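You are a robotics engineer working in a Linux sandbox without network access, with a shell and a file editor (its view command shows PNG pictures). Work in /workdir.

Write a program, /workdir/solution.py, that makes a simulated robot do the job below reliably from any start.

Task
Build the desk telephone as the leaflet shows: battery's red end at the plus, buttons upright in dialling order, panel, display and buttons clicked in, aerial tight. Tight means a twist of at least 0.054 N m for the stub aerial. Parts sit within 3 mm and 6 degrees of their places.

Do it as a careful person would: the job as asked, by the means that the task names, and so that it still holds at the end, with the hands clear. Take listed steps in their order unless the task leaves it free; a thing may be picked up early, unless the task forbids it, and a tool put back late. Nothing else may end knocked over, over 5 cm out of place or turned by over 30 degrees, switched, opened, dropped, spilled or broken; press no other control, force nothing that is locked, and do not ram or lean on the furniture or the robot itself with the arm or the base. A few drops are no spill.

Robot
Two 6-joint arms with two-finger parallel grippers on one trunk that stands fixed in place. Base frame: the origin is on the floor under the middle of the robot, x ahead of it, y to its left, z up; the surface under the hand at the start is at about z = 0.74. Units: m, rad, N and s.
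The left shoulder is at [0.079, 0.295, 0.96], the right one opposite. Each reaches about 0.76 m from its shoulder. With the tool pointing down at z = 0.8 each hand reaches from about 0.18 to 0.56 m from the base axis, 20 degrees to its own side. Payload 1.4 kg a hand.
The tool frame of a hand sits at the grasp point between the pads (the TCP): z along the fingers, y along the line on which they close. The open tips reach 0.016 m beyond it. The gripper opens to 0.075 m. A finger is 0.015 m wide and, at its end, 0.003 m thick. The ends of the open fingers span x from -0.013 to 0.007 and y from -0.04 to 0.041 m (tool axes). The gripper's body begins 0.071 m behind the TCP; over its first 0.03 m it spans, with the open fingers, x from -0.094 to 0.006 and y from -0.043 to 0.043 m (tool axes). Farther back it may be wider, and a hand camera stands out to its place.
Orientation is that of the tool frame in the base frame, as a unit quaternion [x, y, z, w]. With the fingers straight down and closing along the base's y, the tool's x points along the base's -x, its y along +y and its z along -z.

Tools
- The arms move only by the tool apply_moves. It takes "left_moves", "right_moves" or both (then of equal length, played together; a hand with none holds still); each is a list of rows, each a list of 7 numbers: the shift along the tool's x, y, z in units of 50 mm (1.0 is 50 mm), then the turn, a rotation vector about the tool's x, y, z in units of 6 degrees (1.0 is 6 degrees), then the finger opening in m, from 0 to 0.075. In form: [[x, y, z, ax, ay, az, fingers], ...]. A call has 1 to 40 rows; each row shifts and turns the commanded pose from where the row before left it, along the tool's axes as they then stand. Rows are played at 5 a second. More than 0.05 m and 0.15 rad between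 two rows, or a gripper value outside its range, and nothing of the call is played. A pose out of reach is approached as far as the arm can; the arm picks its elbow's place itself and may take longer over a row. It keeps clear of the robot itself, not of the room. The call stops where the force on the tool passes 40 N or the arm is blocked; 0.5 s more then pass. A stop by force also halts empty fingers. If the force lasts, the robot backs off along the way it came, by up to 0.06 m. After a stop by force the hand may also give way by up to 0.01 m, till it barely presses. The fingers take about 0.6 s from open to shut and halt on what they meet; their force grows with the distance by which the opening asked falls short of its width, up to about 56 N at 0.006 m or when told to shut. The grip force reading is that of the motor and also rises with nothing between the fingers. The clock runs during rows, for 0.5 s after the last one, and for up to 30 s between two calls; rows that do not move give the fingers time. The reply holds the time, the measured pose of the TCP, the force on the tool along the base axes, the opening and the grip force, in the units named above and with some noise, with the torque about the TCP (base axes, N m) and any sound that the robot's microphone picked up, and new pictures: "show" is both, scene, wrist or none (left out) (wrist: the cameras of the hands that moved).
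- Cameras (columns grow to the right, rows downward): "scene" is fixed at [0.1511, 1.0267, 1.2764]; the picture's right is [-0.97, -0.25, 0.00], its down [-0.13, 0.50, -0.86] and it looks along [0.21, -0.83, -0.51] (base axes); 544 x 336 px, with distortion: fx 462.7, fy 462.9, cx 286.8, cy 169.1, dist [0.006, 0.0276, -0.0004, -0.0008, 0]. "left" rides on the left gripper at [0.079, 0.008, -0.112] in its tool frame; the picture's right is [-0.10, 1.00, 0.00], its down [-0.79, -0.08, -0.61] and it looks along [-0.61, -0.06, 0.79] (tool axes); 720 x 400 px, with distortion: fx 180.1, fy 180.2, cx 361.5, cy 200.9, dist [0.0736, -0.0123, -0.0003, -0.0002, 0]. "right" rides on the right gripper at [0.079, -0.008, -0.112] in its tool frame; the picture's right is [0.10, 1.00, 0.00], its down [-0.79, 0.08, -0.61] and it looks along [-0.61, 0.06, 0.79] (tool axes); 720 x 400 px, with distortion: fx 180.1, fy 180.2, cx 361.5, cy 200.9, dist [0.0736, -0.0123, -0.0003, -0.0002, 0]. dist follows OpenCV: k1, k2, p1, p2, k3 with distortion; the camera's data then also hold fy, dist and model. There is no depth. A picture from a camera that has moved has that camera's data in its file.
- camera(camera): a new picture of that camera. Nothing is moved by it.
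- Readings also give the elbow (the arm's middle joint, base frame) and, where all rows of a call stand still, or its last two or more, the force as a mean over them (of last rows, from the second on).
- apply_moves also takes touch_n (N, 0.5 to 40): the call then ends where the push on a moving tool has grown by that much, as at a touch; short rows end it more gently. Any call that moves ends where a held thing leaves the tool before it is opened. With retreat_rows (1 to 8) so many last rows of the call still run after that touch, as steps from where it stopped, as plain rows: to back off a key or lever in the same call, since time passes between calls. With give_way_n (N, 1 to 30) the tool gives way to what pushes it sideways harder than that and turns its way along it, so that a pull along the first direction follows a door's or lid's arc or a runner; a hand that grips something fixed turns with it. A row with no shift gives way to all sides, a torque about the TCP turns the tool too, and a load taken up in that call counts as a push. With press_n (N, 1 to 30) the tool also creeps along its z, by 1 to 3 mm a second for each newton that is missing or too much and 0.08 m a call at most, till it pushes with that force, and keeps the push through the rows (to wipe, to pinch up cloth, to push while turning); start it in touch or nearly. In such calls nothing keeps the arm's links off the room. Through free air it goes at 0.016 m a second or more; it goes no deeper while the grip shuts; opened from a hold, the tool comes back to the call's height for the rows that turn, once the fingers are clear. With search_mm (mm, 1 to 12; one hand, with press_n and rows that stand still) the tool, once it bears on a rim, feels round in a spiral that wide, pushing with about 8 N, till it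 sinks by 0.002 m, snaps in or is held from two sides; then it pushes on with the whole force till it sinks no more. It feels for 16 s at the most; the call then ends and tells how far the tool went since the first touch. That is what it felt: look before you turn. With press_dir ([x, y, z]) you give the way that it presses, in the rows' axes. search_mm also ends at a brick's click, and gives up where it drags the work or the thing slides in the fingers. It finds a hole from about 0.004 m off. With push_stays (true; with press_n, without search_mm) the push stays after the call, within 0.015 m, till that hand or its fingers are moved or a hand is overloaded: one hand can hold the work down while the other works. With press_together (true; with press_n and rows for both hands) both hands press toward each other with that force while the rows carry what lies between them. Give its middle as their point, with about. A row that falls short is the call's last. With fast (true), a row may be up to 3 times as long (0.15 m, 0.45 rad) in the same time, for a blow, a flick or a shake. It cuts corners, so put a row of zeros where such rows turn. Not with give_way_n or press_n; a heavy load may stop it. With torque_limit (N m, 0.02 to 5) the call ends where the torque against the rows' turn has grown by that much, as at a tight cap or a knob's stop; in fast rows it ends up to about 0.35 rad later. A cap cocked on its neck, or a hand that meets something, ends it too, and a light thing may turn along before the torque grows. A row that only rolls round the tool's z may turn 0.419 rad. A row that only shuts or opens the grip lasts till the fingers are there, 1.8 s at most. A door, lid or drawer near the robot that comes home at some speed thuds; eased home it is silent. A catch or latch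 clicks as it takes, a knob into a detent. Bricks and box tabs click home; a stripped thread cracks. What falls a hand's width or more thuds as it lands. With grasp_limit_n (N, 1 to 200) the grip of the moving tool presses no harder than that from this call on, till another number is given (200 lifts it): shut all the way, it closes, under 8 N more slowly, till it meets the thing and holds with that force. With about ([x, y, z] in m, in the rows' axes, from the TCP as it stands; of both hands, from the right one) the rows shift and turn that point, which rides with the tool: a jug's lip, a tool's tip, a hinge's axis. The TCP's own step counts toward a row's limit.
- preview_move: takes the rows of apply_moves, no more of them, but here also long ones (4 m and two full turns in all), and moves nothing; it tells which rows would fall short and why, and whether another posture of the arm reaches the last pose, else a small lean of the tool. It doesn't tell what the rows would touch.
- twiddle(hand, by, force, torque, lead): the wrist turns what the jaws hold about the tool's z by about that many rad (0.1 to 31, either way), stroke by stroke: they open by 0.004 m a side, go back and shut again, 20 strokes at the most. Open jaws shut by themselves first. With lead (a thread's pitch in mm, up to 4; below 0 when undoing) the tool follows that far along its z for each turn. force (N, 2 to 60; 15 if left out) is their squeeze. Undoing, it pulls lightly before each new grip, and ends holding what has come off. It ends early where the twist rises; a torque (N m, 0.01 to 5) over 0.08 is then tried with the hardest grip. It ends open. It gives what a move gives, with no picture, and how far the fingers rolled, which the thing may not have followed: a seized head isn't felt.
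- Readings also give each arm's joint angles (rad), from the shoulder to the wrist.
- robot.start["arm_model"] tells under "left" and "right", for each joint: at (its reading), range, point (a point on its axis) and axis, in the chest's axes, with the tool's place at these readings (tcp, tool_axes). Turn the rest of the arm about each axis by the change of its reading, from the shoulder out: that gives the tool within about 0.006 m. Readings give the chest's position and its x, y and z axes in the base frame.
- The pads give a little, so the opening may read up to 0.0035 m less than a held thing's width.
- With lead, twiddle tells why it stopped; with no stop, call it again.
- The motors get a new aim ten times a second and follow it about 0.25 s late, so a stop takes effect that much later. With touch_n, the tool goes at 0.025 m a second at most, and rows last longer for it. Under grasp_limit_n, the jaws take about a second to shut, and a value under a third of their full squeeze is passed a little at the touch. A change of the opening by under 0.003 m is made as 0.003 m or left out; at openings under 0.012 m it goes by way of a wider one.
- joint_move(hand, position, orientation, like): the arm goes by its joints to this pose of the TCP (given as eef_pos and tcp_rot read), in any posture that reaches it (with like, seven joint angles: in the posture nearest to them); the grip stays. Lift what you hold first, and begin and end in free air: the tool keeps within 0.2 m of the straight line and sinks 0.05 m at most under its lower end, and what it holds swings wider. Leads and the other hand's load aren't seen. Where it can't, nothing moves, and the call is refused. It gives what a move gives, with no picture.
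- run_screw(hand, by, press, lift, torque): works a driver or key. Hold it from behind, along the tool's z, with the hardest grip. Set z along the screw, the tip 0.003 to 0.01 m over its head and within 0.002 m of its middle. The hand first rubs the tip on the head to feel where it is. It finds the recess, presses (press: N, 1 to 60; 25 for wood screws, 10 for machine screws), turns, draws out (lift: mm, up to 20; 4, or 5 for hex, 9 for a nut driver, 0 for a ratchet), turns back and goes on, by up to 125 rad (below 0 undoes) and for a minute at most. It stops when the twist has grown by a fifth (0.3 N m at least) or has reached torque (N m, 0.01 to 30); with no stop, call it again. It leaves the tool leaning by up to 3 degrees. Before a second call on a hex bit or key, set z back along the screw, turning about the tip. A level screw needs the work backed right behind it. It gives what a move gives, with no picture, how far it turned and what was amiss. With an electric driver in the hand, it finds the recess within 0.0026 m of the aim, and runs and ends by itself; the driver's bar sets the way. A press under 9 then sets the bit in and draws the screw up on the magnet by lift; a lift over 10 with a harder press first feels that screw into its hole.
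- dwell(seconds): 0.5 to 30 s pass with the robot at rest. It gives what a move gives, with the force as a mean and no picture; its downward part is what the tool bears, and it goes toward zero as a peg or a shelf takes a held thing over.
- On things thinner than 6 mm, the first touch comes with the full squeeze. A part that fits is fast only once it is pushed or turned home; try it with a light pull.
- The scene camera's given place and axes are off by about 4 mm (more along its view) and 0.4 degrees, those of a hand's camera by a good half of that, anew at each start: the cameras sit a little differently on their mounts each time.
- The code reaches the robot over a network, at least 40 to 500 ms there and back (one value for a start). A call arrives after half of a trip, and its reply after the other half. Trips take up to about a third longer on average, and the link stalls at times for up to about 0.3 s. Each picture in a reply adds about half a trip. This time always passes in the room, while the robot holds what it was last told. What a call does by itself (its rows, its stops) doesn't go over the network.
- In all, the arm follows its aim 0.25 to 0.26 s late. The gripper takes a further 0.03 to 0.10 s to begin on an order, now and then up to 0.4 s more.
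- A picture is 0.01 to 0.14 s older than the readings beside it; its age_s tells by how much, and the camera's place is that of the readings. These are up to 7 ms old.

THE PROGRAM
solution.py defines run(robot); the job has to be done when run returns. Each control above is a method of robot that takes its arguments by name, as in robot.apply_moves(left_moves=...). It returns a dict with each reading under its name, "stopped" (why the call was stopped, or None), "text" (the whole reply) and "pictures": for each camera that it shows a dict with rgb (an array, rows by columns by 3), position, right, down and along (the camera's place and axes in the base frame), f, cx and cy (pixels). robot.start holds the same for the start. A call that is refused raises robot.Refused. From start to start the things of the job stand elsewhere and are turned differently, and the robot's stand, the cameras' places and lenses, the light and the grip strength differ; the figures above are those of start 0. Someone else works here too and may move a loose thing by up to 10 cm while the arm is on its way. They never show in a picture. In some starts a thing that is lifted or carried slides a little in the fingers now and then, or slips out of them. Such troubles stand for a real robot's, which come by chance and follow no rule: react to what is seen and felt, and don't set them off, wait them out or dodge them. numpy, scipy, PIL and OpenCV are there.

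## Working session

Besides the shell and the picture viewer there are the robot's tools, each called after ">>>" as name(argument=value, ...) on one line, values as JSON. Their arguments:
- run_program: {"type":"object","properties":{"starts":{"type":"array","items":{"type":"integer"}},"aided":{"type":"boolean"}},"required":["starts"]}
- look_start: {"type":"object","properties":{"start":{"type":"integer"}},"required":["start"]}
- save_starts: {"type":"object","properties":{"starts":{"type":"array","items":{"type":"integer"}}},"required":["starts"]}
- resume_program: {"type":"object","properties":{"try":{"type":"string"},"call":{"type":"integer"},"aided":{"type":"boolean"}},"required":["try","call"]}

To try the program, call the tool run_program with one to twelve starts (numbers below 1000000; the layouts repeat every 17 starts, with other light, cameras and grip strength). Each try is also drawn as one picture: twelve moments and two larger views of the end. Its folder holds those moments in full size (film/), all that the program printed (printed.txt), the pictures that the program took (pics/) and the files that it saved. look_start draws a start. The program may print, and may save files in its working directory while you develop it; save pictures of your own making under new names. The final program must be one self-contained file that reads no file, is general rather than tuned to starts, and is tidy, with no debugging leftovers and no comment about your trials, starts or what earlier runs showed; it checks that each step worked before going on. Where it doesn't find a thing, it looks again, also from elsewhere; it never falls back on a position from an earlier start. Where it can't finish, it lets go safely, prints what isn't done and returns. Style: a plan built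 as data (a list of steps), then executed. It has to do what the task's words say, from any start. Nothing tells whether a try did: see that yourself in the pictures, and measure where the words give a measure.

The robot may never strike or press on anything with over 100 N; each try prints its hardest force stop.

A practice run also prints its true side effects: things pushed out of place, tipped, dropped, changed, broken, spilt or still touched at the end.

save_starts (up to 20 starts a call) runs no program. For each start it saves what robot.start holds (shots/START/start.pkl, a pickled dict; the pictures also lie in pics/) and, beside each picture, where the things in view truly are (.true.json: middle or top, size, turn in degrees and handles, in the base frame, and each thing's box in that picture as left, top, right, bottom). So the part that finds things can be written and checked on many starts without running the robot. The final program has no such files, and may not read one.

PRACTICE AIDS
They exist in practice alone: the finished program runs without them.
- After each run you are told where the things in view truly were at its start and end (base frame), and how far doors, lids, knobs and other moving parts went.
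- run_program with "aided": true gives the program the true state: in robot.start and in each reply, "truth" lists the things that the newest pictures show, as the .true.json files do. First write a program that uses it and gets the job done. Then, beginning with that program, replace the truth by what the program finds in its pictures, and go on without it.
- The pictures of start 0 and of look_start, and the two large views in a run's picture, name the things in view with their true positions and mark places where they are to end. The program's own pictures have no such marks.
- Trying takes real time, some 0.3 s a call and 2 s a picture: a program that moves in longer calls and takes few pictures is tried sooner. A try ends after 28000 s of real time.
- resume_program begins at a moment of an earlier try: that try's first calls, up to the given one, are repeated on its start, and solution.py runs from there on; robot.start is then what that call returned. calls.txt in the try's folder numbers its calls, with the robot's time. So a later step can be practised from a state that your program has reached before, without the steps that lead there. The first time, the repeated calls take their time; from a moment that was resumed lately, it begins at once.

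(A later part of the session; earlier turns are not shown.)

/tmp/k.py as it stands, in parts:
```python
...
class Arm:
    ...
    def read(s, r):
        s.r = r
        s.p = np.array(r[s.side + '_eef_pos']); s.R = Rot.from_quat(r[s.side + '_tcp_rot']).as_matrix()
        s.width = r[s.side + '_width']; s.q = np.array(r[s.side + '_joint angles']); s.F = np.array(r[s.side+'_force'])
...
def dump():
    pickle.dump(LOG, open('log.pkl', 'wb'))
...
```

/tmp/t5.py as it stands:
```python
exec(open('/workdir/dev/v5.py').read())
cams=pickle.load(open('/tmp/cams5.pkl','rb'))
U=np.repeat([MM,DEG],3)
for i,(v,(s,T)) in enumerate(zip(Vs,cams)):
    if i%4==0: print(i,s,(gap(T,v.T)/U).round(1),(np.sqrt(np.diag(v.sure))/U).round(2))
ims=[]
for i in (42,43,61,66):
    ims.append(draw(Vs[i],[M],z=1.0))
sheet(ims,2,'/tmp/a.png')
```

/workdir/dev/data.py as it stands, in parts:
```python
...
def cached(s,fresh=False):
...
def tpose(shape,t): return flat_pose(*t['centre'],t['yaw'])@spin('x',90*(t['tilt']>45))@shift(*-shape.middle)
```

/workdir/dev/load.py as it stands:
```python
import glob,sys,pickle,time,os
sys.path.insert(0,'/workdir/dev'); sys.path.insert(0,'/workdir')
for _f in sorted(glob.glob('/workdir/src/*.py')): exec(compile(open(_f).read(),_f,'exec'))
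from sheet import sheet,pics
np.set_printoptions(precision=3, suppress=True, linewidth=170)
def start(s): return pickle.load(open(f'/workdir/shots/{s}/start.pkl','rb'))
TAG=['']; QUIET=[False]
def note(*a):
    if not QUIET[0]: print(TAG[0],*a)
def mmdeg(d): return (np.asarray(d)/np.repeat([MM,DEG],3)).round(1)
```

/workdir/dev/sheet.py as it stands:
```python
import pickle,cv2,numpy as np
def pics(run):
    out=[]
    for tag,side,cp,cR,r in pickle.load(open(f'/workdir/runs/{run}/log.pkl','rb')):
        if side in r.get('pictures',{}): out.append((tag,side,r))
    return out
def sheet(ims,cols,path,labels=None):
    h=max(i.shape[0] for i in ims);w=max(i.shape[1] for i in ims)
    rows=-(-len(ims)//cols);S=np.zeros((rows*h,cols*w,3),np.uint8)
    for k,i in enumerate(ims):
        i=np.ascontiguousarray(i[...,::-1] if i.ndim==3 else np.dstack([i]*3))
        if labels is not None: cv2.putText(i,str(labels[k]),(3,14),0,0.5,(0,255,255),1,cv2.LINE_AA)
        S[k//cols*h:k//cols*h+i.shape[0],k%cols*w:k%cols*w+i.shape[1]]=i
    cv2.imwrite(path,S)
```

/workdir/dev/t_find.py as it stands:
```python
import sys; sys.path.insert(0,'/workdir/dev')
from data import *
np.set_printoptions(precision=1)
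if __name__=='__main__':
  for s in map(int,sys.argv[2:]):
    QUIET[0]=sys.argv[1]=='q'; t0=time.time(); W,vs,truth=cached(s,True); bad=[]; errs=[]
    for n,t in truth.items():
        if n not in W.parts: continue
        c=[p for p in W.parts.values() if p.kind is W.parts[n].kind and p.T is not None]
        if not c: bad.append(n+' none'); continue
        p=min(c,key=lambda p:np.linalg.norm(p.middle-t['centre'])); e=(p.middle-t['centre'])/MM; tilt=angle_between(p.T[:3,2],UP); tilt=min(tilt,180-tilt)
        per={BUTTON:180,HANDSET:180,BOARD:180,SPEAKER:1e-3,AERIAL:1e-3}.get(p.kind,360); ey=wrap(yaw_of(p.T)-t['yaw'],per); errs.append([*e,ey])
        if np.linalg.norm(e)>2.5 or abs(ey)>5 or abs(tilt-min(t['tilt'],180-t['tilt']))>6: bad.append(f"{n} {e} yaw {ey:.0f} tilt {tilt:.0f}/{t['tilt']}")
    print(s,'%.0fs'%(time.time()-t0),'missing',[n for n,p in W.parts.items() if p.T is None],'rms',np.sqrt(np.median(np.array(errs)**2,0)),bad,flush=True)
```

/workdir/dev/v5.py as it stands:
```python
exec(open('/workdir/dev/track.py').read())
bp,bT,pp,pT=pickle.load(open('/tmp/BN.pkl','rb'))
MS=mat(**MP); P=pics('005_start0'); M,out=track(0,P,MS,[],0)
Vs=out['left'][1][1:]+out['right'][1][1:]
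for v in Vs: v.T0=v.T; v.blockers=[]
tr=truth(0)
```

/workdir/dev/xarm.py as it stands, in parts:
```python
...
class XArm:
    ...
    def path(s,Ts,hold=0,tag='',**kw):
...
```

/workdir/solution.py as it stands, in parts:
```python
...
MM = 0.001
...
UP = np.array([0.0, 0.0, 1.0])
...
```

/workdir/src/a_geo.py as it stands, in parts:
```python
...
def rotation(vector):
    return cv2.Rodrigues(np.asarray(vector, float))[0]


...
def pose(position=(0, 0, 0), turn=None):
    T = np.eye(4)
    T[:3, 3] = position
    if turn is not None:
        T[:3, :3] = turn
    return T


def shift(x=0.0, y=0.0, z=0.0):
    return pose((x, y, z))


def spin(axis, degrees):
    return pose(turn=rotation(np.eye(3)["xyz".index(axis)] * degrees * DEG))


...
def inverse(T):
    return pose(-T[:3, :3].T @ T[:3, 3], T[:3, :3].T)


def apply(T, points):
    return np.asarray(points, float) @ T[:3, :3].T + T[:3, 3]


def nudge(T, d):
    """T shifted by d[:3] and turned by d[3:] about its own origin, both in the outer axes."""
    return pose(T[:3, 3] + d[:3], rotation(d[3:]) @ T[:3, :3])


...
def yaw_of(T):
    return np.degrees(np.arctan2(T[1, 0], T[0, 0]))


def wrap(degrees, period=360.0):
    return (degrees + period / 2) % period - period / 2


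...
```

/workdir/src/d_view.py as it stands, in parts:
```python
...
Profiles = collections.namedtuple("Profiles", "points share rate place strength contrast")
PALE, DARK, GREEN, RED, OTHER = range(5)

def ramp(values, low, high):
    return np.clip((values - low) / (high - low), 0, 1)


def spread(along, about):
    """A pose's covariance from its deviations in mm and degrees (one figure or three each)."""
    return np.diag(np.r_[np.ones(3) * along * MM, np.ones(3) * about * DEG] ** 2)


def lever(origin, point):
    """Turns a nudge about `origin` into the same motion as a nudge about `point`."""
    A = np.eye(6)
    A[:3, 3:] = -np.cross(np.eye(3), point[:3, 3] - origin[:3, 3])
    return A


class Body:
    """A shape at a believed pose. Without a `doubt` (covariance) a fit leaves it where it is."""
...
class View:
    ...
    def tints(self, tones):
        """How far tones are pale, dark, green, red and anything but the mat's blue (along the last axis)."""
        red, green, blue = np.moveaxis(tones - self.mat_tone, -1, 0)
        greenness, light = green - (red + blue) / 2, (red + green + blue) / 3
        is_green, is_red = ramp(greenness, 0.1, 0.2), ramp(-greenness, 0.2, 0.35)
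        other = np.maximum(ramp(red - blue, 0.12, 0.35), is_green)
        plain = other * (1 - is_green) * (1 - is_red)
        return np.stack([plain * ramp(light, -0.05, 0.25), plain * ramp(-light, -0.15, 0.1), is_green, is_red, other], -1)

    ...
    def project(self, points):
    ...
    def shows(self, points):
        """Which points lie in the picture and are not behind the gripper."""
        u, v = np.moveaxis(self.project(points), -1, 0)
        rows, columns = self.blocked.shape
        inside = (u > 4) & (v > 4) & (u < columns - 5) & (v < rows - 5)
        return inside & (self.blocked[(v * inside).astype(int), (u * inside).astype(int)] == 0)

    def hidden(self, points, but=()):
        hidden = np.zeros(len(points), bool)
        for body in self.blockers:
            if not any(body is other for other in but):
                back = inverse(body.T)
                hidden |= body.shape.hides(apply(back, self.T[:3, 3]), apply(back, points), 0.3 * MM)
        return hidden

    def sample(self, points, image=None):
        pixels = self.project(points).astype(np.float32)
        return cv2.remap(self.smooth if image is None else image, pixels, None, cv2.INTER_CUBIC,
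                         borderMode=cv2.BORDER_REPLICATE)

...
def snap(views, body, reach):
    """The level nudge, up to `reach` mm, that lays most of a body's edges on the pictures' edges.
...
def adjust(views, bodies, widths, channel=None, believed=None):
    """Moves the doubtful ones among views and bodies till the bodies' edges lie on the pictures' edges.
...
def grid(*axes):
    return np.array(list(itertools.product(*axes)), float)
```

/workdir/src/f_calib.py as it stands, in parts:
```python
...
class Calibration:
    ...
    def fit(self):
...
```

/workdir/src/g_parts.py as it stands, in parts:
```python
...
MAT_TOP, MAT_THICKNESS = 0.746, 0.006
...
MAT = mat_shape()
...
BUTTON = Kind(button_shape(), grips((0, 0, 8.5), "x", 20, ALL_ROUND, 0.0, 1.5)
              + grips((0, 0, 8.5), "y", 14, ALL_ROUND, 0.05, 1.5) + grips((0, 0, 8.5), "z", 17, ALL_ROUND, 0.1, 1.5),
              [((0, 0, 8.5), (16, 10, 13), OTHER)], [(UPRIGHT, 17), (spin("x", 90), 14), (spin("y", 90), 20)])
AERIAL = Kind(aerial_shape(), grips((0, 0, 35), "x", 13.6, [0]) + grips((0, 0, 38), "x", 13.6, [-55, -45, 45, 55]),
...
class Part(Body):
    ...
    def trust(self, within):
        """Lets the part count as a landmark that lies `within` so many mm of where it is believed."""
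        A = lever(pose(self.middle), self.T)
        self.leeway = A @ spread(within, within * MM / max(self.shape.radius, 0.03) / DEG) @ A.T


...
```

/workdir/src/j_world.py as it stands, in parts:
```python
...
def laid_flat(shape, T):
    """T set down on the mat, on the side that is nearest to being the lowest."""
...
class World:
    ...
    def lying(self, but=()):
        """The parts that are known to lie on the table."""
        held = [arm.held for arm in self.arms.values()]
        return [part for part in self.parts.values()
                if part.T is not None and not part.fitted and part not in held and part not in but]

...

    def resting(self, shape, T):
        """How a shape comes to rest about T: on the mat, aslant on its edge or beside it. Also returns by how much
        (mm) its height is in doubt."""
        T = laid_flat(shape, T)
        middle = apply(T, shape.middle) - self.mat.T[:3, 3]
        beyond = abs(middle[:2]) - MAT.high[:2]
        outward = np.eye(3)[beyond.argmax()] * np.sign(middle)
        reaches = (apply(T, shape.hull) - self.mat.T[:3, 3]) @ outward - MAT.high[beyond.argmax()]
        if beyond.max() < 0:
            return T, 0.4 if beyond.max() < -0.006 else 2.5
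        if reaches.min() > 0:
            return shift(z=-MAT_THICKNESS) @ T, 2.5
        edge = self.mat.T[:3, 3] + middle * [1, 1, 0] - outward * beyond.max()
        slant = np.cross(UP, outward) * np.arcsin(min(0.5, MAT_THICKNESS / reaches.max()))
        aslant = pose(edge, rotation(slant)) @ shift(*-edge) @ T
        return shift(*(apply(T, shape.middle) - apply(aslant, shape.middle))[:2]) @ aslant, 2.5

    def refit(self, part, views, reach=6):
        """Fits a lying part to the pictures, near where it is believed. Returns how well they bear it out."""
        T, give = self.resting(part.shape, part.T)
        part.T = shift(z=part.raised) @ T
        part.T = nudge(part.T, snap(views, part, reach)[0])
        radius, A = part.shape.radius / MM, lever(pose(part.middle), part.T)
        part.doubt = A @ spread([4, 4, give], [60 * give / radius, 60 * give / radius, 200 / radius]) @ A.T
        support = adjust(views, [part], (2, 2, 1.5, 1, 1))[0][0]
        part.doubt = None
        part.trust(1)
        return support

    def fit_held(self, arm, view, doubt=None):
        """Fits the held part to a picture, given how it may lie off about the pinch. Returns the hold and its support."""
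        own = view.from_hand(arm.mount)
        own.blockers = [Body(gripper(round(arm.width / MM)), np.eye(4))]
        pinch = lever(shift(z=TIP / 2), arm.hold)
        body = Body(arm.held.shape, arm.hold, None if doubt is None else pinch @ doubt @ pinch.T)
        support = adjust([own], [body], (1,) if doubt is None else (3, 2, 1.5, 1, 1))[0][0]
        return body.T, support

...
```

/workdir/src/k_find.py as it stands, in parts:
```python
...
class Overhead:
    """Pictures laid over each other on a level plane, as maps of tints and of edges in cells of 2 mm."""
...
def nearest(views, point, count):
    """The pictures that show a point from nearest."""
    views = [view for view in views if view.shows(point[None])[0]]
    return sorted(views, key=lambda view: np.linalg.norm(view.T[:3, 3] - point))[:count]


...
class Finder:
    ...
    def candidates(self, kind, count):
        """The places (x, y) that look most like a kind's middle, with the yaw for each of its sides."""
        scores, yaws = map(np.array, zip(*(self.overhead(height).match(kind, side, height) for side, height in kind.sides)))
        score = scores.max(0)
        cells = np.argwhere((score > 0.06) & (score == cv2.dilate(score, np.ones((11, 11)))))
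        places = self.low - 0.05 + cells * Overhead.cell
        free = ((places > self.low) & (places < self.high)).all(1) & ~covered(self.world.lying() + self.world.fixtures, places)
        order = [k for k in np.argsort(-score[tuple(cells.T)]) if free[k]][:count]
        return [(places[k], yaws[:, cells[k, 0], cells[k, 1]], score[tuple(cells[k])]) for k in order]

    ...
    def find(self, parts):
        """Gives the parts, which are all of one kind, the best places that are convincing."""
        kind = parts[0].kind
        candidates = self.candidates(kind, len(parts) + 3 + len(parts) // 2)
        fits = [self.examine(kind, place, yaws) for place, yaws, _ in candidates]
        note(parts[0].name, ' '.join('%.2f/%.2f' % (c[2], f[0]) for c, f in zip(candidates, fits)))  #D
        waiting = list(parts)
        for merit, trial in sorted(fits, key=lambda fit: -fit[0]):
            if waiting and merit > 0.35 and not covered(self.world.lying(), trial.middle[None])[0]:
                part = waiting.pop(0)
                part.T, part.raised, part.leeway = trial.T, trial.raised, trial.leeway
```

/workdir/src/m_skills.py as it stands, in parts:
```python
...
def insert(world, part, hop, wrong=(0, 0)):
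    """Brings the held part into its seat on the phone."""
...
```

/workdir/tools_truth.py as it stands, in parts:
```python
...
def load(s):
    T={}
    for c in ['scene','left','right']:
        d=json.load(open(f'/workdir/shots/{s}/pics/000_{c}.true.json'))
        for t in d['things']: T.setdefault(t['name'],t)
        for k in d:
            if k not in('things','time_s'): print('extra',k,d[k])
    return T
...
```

View /tmp/a.png

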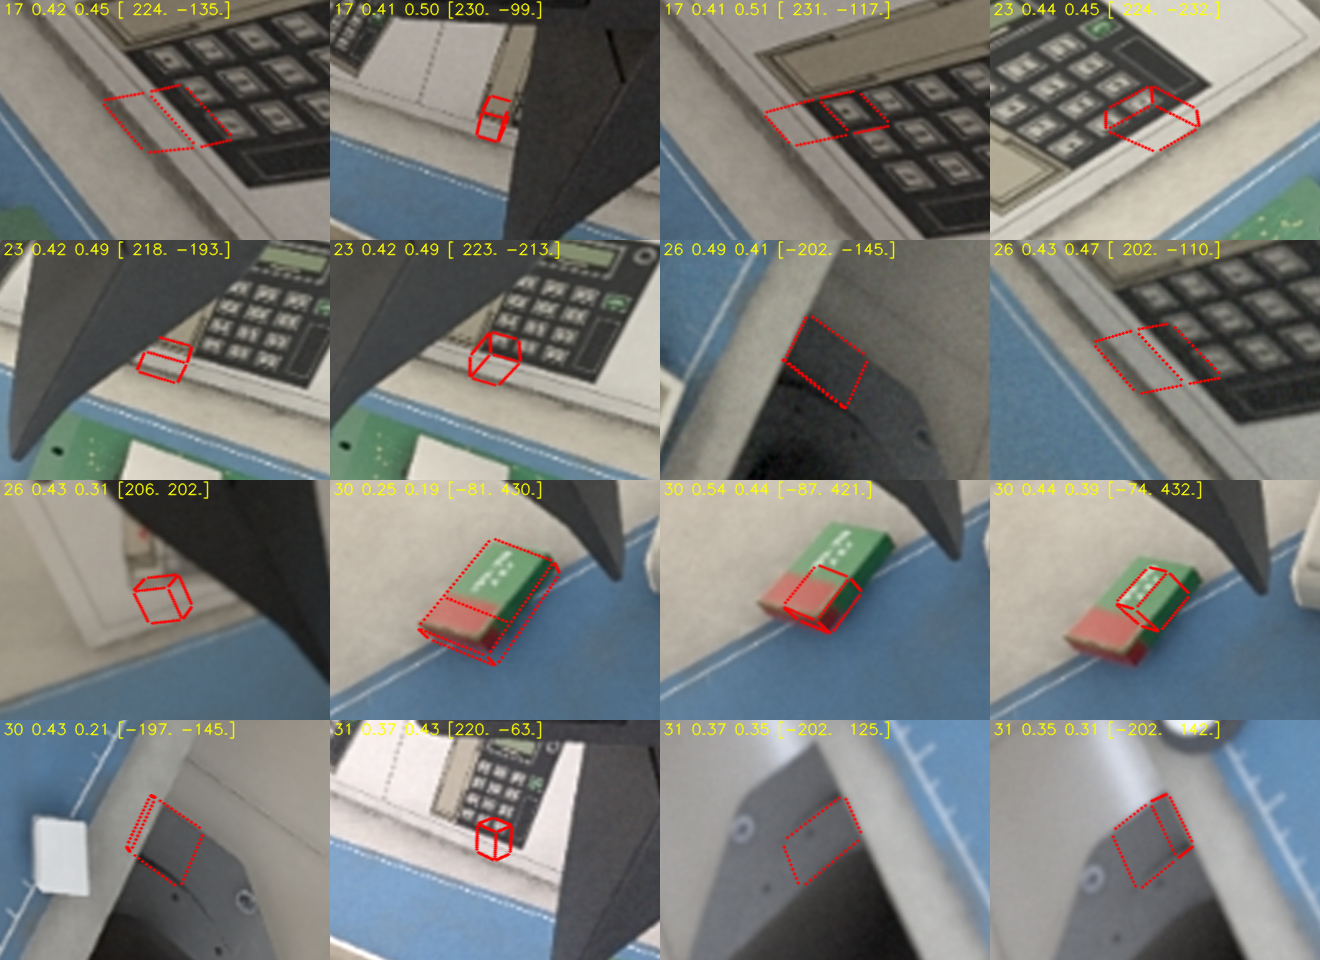

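```bash
cd /workdir; python - <<'E'
p='src/j_world.py'; s=open(p).read()
a=s.index('    def resting(self'); b=s.index('    def fit_held(')
s=s[:a]+'''    def resting(self, shape, T):
        """The ways in which a shape may rest about T: on the mat, aslant on its edge or beside it. Also returns by how
        much (mm) their heights are in doubt."""
        T = laid_flat(shape, T)
        middle = apply(T, shape.middle) - self.mat.T[:3, 3]
        beyond = abs(middle[:2]) - MAT.high[:2]
        outward = np.eye(3)[beyond.argmax()] * np.sign(middle)
        reaches = (apply(T, shape.hull) - self.mat.T[:3, 3]) @ outward - MAT.high[beyond.argmax()]
        if beyond.max() < -0.008 or reaches.max() < 0.003:
            return [T], 0.4
        edge = self.mat.T[:3, 3] + middle * [1, 1, 0] - outward * beyond.max()
        slant = np.cross(UP, outward) * np.arcsin(min(0.5, MAT_THICKNESS / reaches.max()))
        aslant = pose(edge, rotation(slant)) @ shift(*-edge) @ T
        aslant = shift(*(apply(T, shape.middle) - apply(aslant, shape.middle))[:2]) @ aslant
        ways = (T, beyond.max() < 0.004), (aslant, reaches.min() < 0), (shift(z=-MAT_THICKNESS) @ T, reaches.min() > -0.004)
        return [way for way, possible in ways if possible], 2.0

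    def refit(self, part, views, reach=6):
        """Fits a lying part to the pictures, near where it is believed. Returns how well they bear it out."""
        ways, give = self.resting(part.shape, part.T)
        radius, fits = part.shape.radius / MM, []
        for T in ways:
            part.T = shift(z=part.raised) @ T
            part.T = nudge(part.T, snap(views, part, reach + 3 * (give > 1))[0])
            A = lever(pose(part.middle), part.T)
            part.doubt = A @ spread([4, 4, give], [60 * give / radius, 60 * give / radius, 200 / radius]) @ A.T
            fits.append((adjust(views, [part], (2, 2, 1.5, 1, 1))[0][0], part.T))
        (support, part.T), part.doubt = max(fits, key=lambda fit: fit[0]), None
        part.trust(1)
        return support

'''+s[b:]
open(p,'w').write(s)
p='src/d_view.py'; s=open(p).read()
s=s.replace("PALE, DARK, GREEN, RED, OTHER = range(5)","PALE, DARK, GREEN, RED, BRIGHT, OTHER = range(6)")
s=s.replace('''        """How far tones are pale, dark, green, red and anything but the mat's blue (along the last axis)."""''','''        """How far tones are pale, dark, green, red, pale or green, and anything but the mat's blue (on the last axis)."""''')
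s=s.replace('''        return np.stack([plain * ramp(light, -0.05, 0.25), plain * ramp(-light, -0.15, 0.1), is_green, is_red, other], -1)''','''        pale, dark = plain * ramp(light, -0.1, 0.2), plain * ramp(-light, -0.15, 0.1)
        return np.stack([pale, dark, is_green, is_red, pale + is_green, other], -1)''')
open(p,'w').write(s)
p='src/g_parts.py'; s=open(p).read()
s=s.replace("(16, 10, 13), OTHER)","(16, 10, 13), BRIGHT)")
open(p,'w').write(s)
p='src/k_find.py'; s=open(p).read()
s=s.replace('''        score = scores.max(0)
''','''        ahead = self.low[0] - 0.05 + np.arange(scores.shape[1]) * Overhead.cell - self.world.mat.T[0, 3]
        score = scores.max(0) * (1 - 0.5 * ramp(abs(ahead), 0.18, 0.2))[:, None]
''')
s=s.replace('''        for merit, trial in sorted(fits, key=lambda fit: -fit[0]):
            if waiting and merit > 0.35 and''','''        fits = [(merit * likeness ** 0.3, trial) for (merit, trial), (*_, likeness) in zip(fits, candidates)]
        for merit, trial in sorted(fits, key=lambda fit: -fit[0]):
            if waiting and merit > 0.25 and''')
open(p,'w').write(s)
E
export OMP_NUM_THREADS=1 OPENBLAS_NUM_THREADS=1; (python dev/t_find.py v 17 18 19 20 21 22 23 24 25 > /tmp/f1.txt 2>&1 &  python dev/t_find.py v 26 27 28 29 30 31 32 33 > /tmp/f2.txt 2>&1; wait); grep -h missing /tmp/f1.txt /tmp/f2.txt | cut -c1-400; for k in base battery; do grep -h "^ $k 0" /tmp/f1.txt /tmp/f2.txt | cut -c1-28 | paste - - - - - -; done; grep -h '^ button' /tmp/f1.txt /tmp/f2.txt | cut -c120-170 | paste - - -
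```

```text
17 49s missing [] rms [0.3 0.2 0.3 0.2] []
18 48s missing [] rms [0.3 0.4 0.4 0.3] []
19 49s missing [] rms [0.3 0.5 0.4 0.2] []
20 49s missing [] rms [0.2 0.2 0.3 0.2] []
21 46s missing [] rms [0.3 0.2 0.2 0.3] []
22 50s missing [] rms [0.3 0.2 0.4 0.2] []
23 50s missing [] rms [0.3 0.2 0.2 0.3] []
24 47s missing [] rms [0.3 0.3 0.4 0.2] ['handset [ 1.   2.  -1.2] yaw -0 tilt 0/0']
25 47s missing [] rms [0.3 0.1 0.1 0.1] []
26 46s missing [] rms [0.3 0.2 0.2 0.1] ['display [ 2.3 -2.2 -2. ] yaw 3 tilt 5/0']
27 51s missing [] rms [0.2 0.1 0.2 0.3] []
28 47s missing [] rms [0.4 0.3 0.3 0.3] []
29 49s missing [] rms [0.6 0.4 0.5 0.4] ['battery [-2.6 -1.8 -0. ] yaw 0 tilt 1/0', 'handset [-3.1  0.2  0.3] yaw 0 tilt 0/0', 'panel [-2.5 -0.1 -1.1] yaw -0 tilt 0/0']
30 46s missing [] rms [0.4 0.1 0.2 0.2] []
31 50s missing [] rms [0.5 0.4 0.2 0.2] ['battery [-0.9  1.4 -1.9] yaw 0 tilt 2/0', 'speaker [-0.6  1.6 -1.9] yaw 0 tilt 1/0']
 base 0.48/0.61 0.46/0.61 0.	 base 0.45/0.52 0.13/0.17 0.	 base 0.43/0.60 0.42/0.60 0.	 base 0.58/0.59 0.14/0.10 0.	 base 0.50/0.69 0.18/0.22 0.	 base 0.45/0.57 0.36/0.33 0.
 base 0.47/0.63 0.15/0.14 0.	 base 0.44/0.62 0.16/0.19 0.	 base 0.53/0.59 0.17/0.15 0.	 base 0.55/0.54 0.20/0.20 0.	 base 0.52/0.60 0.22/0.23 0.	 base 0.45/0.57 0.15/0.10 0.
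 base 0.43/0.46 0.17/0.16 0.	 base 0.51/0.63 0.17/0.22 0.	 base 0.42/0.50 0.14/0.11 0.			
 battery 0.66/0.76 0.08/0.21	 battery 0.68/0.57 0.08/0.16	 battery 0.62/0.60 0.07/0.18	 battery 0.65/0.59	 battery 0.64/0.71 0.06/0.21	 battery 0.75/0.69 0.06/0.19
 battery 0.46/0.59	 battery 0.60/0.52	 battery 0.68/0.56 0.08/0.18	 battery 0.67/0.48	 battery 0.67/0.66 0.07/0.20	 battery 0.74/0.62 0.07/0.18
 battery 0.50/0.57 0.07/0.17	 battery 0.25/0.39	 battery 0.64/0.53 0.07/0.15			
 0.61/0.67 0.61/0.73 0.29/0.30 0.28/0.32 0.26/0.33 	 0.67/0.79 0.67/0.54 0.26/0.25 0.24/0.23 0.24/0.27 	 0.63/0.64 0.60/0.67 0.29/0.34 0.24/0.28 0.24/0.30 
 0.62/0.65 0.37/0.58 0.26/0.22 0.24/0.16 0.24/0.25 	 0.64/0.66 0.63/0.71 0.31/0.37 0.24/0.25 0.24/0.27 	 0.66/0.69 0.64/0.66 0.24/0.27 0.24/0.24 0.22/0.22 
 0.59/0.76 0.33/0.75 0.24/0.29 0.24/0.19 0.24/0.23 	 0.61/0.55 0.55/0.64 0.32/0.34 0.27/0.30 0.24/0.28 	 0.66/0.55 0.64/0.67 0.30/0.27 0.24/0.19 0.24/0.20 
 0.62/0.61 0.61/0.67 0.31/0.29 0.27/0.17 0.27/0.35 	 0.65/0.71 0.58/0.70 0.29/0.25 0.26/0.24 0.25/0.22 	 0.64/0.61 0.62/0.68 0.29/0.23 0.28/0.21 0.23/0.31 
 0.64/0.62 0.61/0.58 0.26/0.24 0.26/0.24 0.26/0.28 	 0.61/0.75 0.57/0.65 0.26/0.32 0.26/0.34 0.24/0.32 	 0.63/0.73 0.59/0.62 0.29/0.33 0.25/0.26 0.23/0.24 bash:  5455 Killed                     python dev/t_find.py v 26 27 28 29 30 31 32 33 > /tmp/f2.txt 2>&1
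```

```bash
cd /workdir; export OMP_NUM_THREADS=1 OPENBLAS_NUM_THREADS=1; python dev/t_find.py q 32 & python dev/t_find.py q 33; wait; cat > dev/g_collect.py <<'E'
import sys,gc; sys.path.insert(0,'/workdir/dev')
from data import *
QUIET[0]=True; out=[]
xs,ys=np.arange(-11,11.1,.25),np.arange(8,-8.1,-.25)
for s in range(17,34):
    W,vs,truth=cached(s)
    for p in W.lying():
        if p.kind is not BUTTON: continue
        W.refit(p,nearest(vs,p.middle,8),2)
        t=[(n,t) for n,t in truth.items() if np.linalg.norm(t['centre']-p.middle)<.006]
        if abs(p.T[2,2])<.9: continue
        T=p.T if p.T[2,2]>0 else p.T@shift(z=.017)@spin('x',180)
        if t and abs(wrap(yaw_of(T)-t[0][1]['yaw']))>90: T=T@spin('z',180)
        if not t and abs(wrap(yaw_of(T)+90))>90: T=T@spin('z',180)
        P=apply(T,np.dstack([*np.meshgrid(xs,ys),np.full((len(ys),len(xs)),17)])*MM); ims=[]
        for v in vs:
            c=P[[0,0,-1,-1],[0,-1,-1,0]]
            if not v.shows(c).all() or v.hidden(c,[p]).any(): continue
            px=v.project(c); J=np.c_[(px[1]-px[0])/22,(px[3]-px[0])/16]; res=np.linalg.svd(J)[1]
            if res[1]<1.0: continue
            b=Body(p.shape,T,spread(1.5,1)); v.doubt=None; v.blockers=[]; adjust([v],[b],(1.5,1,1))
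            Q=apply(b.T@inverse(T),P); ims.append((res[1],v.sample(Q,v.rgb.astype(np.float32))))
        out.append((s,t[0][0] if t else '?',yaw_of(T),p.middle-W.mat.T[:3,3],ims))
    del W,vs; gc.collect()
pickle.dump(out,open('/tmp/glyphs.pkl','wb'))
E
python dev/g_collect.py; cat > /tmp/t4.py <<'E'
import sys; sys.path.insert(0,'/workdir/dev')
from load import *
out=pickle.load(open('/tmp/glyphs.pkl','rb')); ims=[];L=[]
for k,(s,n,yaw,m,im) in enumerate(out):
    if not im: print('none',s,n); continue
    a=sum(r**4*i for r,i in im)/sum(r**4 for r,i in im); ims.append(cv2.resize(np.clip(a*230/np.percentile(a,90),0,255).astype(np.uint8),None,fx=1.2,fy=1.2)); L.append('%d %s'%(k,n.split()[-1]))
sheet(ims,14,'/tmp/a.png',L); print(len(ims)); print(sorted(int(o[2]) for o in out))
E
python /tmp/t4.py
```

```text
33 50s missing [] rms [0.3 0.4 0.2 0.2] []
32 51s missing [] rms [0.3 0.7 0.4 0.2] []
none 27 button 6
98
[-97, -97, -97, -96, -96, -96, -96, -96, -96, -96, -96, -96, -96, -96, -96, -95, -95, -95, -95, -95, -94, -94, -94, -94, -94, -94, -94, -94, -94, -94, -93, -93, -93, -93, -93, -93, -92, -91, -91, -91, -91, -91, -91, -91, -90, -90, -90, -90, -90, -89, -89, -89, -89, -89, -89, -88, -88, -88, -88, -88, -87, -86, -86, -86, -86, -86, -86, -86, -86, -86, -85, -85, -85, -85, -85, -85, -85, -84, -84, -84, -83, -83, -83, -83, -83, -83, -83, -83, -83, -83, -83, -83, -82, -82, -82, -82, -82, -81, -80]
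```

View /tmp/a.png

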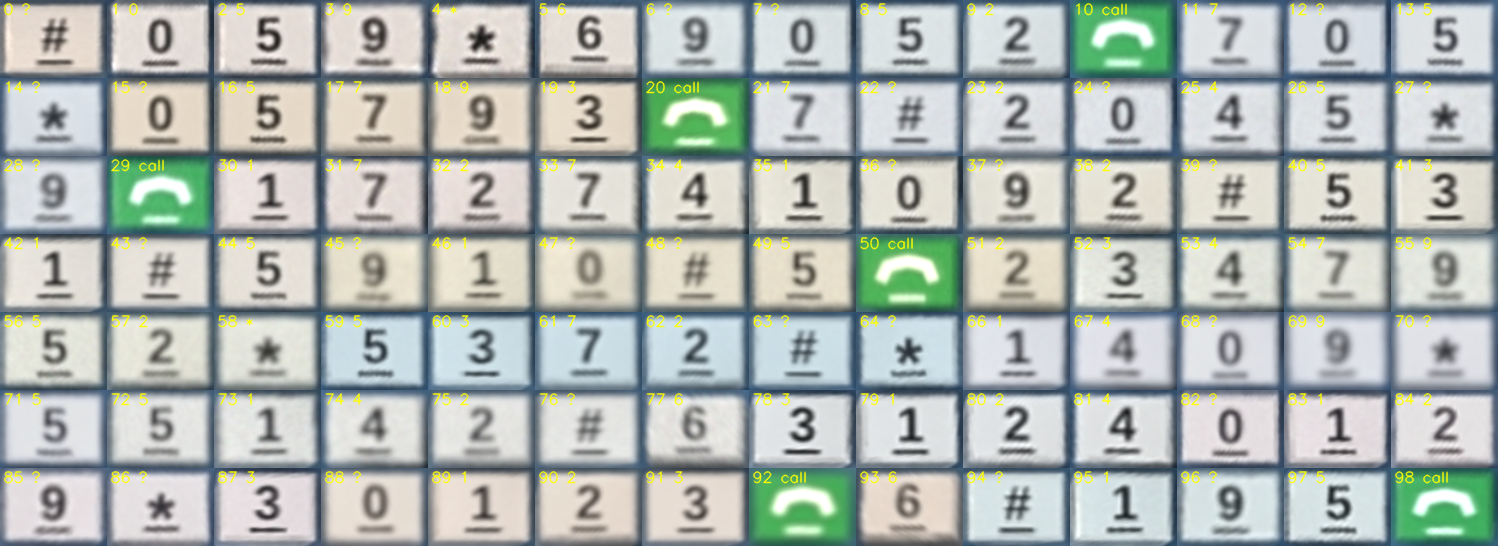

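```bash
cd /workdir; cat > dev/g_collect8.py <<'E'
import sys,gc; sys.path.insert(0,'/workdir/dev')
from data import *
QUIET[0]=True; out=[]
xs,ys=np.arange(-11,11.1,.25),np.arange(8,-8.1,-.25)
for s in range(17,34):
    W,vs,truth=cached(s)
    for n in ('button 8','button 6'):
        t=truth.get(n)
        if not t or t['tilt']<45: continue
        p=min([p for p in W.lying() if p.kind is BUTTON],key=lambda p:np.linalg.norm(t['centre']-p.middle))
        p.T=tpose(p.shape,t); W.refit(p,nearest(vs,p.middle,8),2); T=p.T
        P=apply(T,np.dstack([*np.meshgrid(xs,ys),np.full((len(ys),len(xs)),17)])*MM); ims=[]
        for v in vs:
            c=P[[4,4,-5,-5],[4,-5,-5,4]]
            if not v.shows(c).all() or v.hidden(c,[p]).any() or (v.T[:3,3]-c[0])@T[:3,2]<0: continue
            px=v.project(c); J=np.c_[(px[1]-px[0])/20,(px[3]-px[0])/14]; res=np.linalg.svd(J)[1]
            if res[1]<.7: continue
            b=Body(p.shape,T,spread(1.5,1)); v.doubt=None; v.blockers=[]; adjust([v],[b],(1.5,1,1))
            Q=apply(b.T@inverse(T),P); ims.append((res[1],v.sample(Q,v.rgb.astype(np.float32))))
        out.append((s,n,yaw_of(T),p.middle-W.mat.T[:3,3],ims))
    del W,vs; gc.collect()
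pickle.dump(out,open('/tmp/glyphs8.pkl','wb'))
E
python dev/g_collect8.py; sed 's/glyphs.pkl/glyphs8.pkl/' /tmp/t4.py > /tmp/t5.py; python /tmp/t5.py | tr '\n' ' '
```

```text
none 18 button 8 none 18 button 6 none 19 button 8 none 19 button 6 none 20 button 6 none 21 button 8 none 21 button 6 none 22 button 8 none 22 button 6 none 23 button 8 none 23 button 6 none 24 button 8 none 24 button 6 none 25 button 8 none 25 button 6 none 26 button 6 none 28 button 8 none 28 button 6 none 29 button 8 none 30 button 8 none 30 button 6 none 31 button 8 none 31 button 6 none 32 button 8 6 [-173, -162, -149, -112, -89, -82, -79, -78, -59, -53, -41, -41, -33, 6, 6, 7, 13, 27, 39, 98, 102, 111, 118, 120, 140, 146, 153, 166, 166, 174] 
```

View /tmp/a.png

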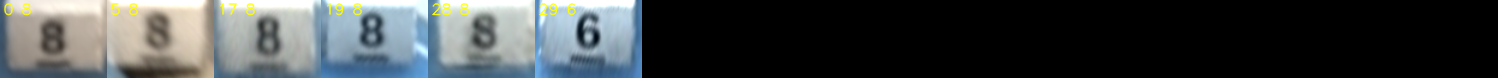

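```bash
cd /workdir; cat > dev/g_make.py <<'E'
import sys; sys.path.insert(0,'/workdir/dev')
from load import *
from scipy import ndimage as ni
out=pickle.load(open('/tmp/glyphs.pkl','rb'))
lab={0:'#',6:'9',7:'0',12:'0',14:'*',15:'0',22:'#',24:'0',27:'*',28:'9',36:'0',37:'9',39:'#',43:'#',45:'9',47:'0',48:'#',63:'#',64:'*',68:'0',70:'*',76:'#',82:'0',85:'9',86:'*',88:'0',94:'#',96:'9'}
G={}
for k,(s,n,yaw,m,im) in enumerate(out):
    n=lab.get(k,n.split()[-1])
    for r,i in im:
        if r<1.3: continue
        g=i[...,0] if n=='call' else i.mean(2); c=g[8:57,10:79]
        ink=np.clip((g-np.percentile(c,25))/(np.percentile(c,99)-np.percentile(c,25)),0,1) if n=='call' else np.clip(1-g/np.percentile(c,70),0,1)
        G.setdefault(n,[]).append((r,ink))
M={}; win=np.zeros((65,89)); win[7:58,12:77]=1
for n,l in G.items():
    if n=='?': continue
    w=np.array([(r*np.percentile(i[10:56,30:60],97))**4 for r,i in l]); sh=np.zeros((len(l),2))
    for it in range(3):
        al=[ni.shift(i,d,order=1) for (r,i),d in zip(l,sh)]; m=np.average(al,0,w)
        for k,(r,i) in enumerate(l):
            sh[k]=max(grid(np.arange(-3,3.1,.5),np.arange(-3,3.1,.5)),key=lambda d:(ni.shift(i,d,order=1)*m*win).sum())
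        sh-=np.median(sh,0)
    m=np.maximum(m*win-.03,1e-4); e=m.copy()
    for it in range(25): e*=ni.gaussian_filter(m/(ni.gaussian_filter(e,1.5)+1e-6),1.5)
    u=e[50:60,34:55].sum(1); print(n,len(l),'underline y',8-.25*(50+(u*np.arange(10)).sum()/u.sum()),'w',u.sum()/21*.25,e.max())
    M[n]=np.clip(e/np.percentile(e[10:46][e[10:46]>.3],50),0,1)
pickle.dump(M,open('/tmp/M.pkl','wb'))
sheet([cv2.resize((255*(1-m)).astype(np.uint8),None,fx=3,fy=3) for m in M.values()],6,'/tmp/a.png')
E
python dev/g_make.py
```

```text
# 17 underline y -4.8277367716459345 w 0.655489945351664 2.1037597816674314
0 8 underline y -5.205142357869679 w 0.5811976020826403 1.5435773169175189
5 15 underline y -4.8676949559791876 w 0.6263183198881374 2.0834558742868907
6 2 underline y -5.43467627678214 w 0.19934427562368845 1.5388348030793986
2 11 underline y -4.859620908083906 w 0.5540683622417367 1.2319316665506899
call 4 underline y -5.289516349622584 w 1.0209853465370828 1.2328269173564186
3 9 underline y -4.7866680225190805 w 0.6390822092660717 2.83885857577049
1 12 underline y -4.744014317401456 w 0.6301426896822497 2.2503040874570184
* 1 underline y -4.878646237815188 w 0.5562109658311365 2.164604268525576
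```

View /tmp/a.png

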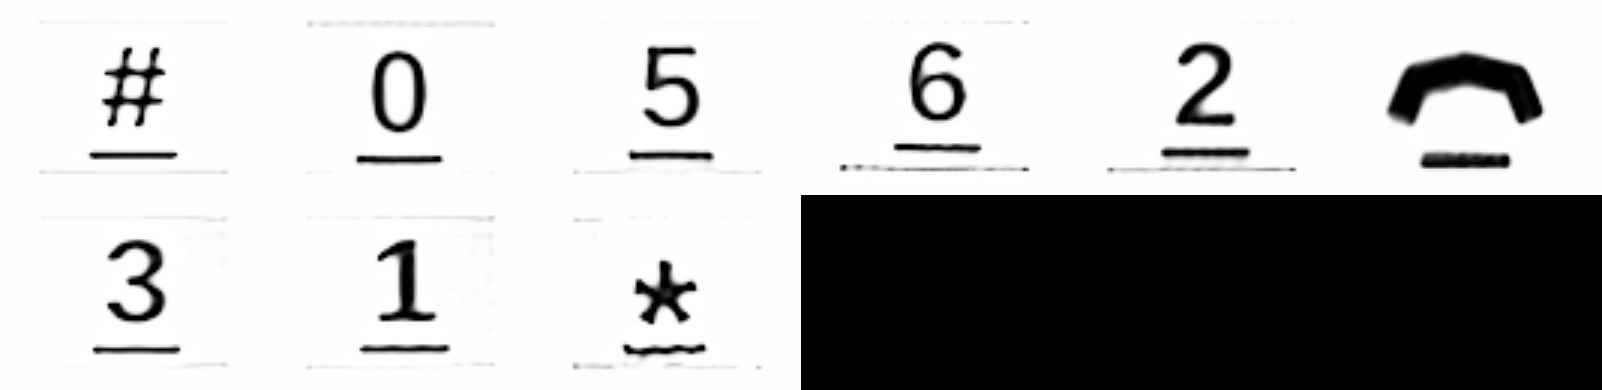

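```bash
cd /workdir; sed -i 's/if r<1.3: continue/if r<1.05: continue/' dev/g_make.py; python dev/g_make.py >/dev/null; cat > /tmp/t6.py <<'E'
import sys; sys.path.insert(0,'/workdir/dev')
from load import *
from scipy import ndimage as ni
M=pickle.load(open('/tmp/M.pkl','rb')); A={}
for n,m in M.items():
    r=46+m[46:55,34:55].sum(1).argmax(); u=m[r-3:r+4,26:64]; cy,cx=ni.center_of_mass(u*(u>.3)); cy+=r-3; cx+=26
    A[n]=ni.shift(m,(51.4-cy,44-cx),order=1); print(n,round(8-.25*cy,2),round(-11+.25*cx,2),(u.max(0)>.5).sum()*.25,end='; ')
A['8']=np.maximum(A['3'][:,::-1]*(np.arange(89)<45),A['3']*(np.arange(89)>43))
def art(n,w,y0=4.25,rows=15):
    m=ni.uniform_filter(A[n],2,origin=0)*0+ni.gaussian_filter(A[n],.5); X,Y=np.meshgrid((np.arange(w)-(w-1)/2)*.5,y0-.5*np.arange(rows))
    v=ni.map_coordinates(m,[(8-Y)*4,(X+11)*4],order=1); return [''.join('.+#'[int(np.clip(x*2.2+.4,0,2))] for x in row) for row in v]
print()
for group in ('123456','789*0#'):
    for rows in zip(*[art(n,11) for n in group]): print(' '.join(rows))
    print()
print('\n'.join(art('call',27,4.25,15)))
E
python /tmp/t6.py
```

```text
# -5.13 0.21 7.25; 0 -4.94 0.26 7.25; 5 -4.84 0.3 7.25; 9 -4.96 -0.2 7.25; * -4.68 -0.05 7.25; 6 -4.34 -0.02 7.25; 2 -4.7 0.25 7.25; call -5.03 0.16 7.5; 7 -4.61 -0.09 7.5; 3 -4.84 0.03 7.25; 4 -4.63 -0.24 7.25; 1 -4.71 0.39 7.5; 
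.....++.... ...++++.... ....+++.... .......++.. ..+.+..++.. ...........
...+###.... ..######+.. ..+######.. .....+###+. .+#######+. ....###+...
.+#####.... .###+++##+. .##+...##+. .....####+. .+#+....... ..+##++##+.
.#+.+##.... .##+...###. .++....+##. ....+####+. .+#........ ..#+...+#..
....+##.... .......+##. .......+##. ...+#+###+. .+#........ .+#........
....+##.... .......##+. .......##.. ...##++##+. .+#++++.... .##........
....+##.... ......+##.. ....++##... ..##+..##+. .+#######.. .##++###+..
....+##.... .....+##... ....####... .+#+...##+. .+#+...+#+. .###+++##+.
....+##.... ....###.... .......##+. .##+..+##+. ........##. .##+...+##.
....+##.... ...##+..... ........##. +###++####+ ........##. .##.....##.
....+##.... ..##+...... ........##. ########### ........##. .##.....##.
....+##.... .###+...... .##....+##. .....+####. .##....+##. .+#+....##.
...+###++.. .####++###. .+##+.+##+. ......+##+. .+##+++##.. ..##+..##+.
.+########+ +#########. ...#####... .......##.. ...+###+... ...+####+..
........... ........... ........... ........... ........... ...........

.+++++++++. ....+++.... ...++#++... ........... ....++..... ...........
+#########. ..#######.. ..######+.. ........... ..+#####... ....#...+#.
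.+#+++####. .+##...##+. .###+++##+. ........... ..##+.+##.. ....#...++.
......+##+. .##+...+##. .##+...+##. ........... .+#+...+#+. ...++...#+.
......+##.. .##+...+##. +##+...+##. ....+##.... .##....+#+. .++##+++##+
......##+.. ..##...##.. +##+...+##+ ....+##.... .##.....##. .+###++##+.
.....+##... ...##+##... .###...###+ ....+##.... .##.....##. ...#...++..
.....##+... ...#####... .+###+####+ +#++###++#+ .##.....##. ...#...++..
....+##.... .+##...##+. ..+#######+ +########## .##.....##. ..+#...#+..
....##+.... .##.....##. ...+++++##. .++######+. .##.....##. +#########.
...+##..... .##.....##. ..++...+##. ..+#####+.. .##....+#+. .+#+..##+..
...###..... .##+...+##. .+#+..+##+. ..+#####+.. .+#+...+#+. ..#...++...
...##+..... .+##+.+##+. .####+###.. .+##+.+##+. ..##+++##.. .+#...#+...
...##+..... ...#####... ..+####+... .+##...##+. ...+###+... .++...#....
....+...... ........... ....++..... ...+....... ........... ...........

............+++............
........+++#####+++........
....+++##############++....
...+###################+...
..+#####################+..
..+#####################+..
.+#######++++++++########+.
.+#####++.........++#####+.
.#####+.............+#####.
+#####+.............+#####+
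+####+...............+####+
.++##+...............+##++.
...++.................++...
...........................
...........................
```

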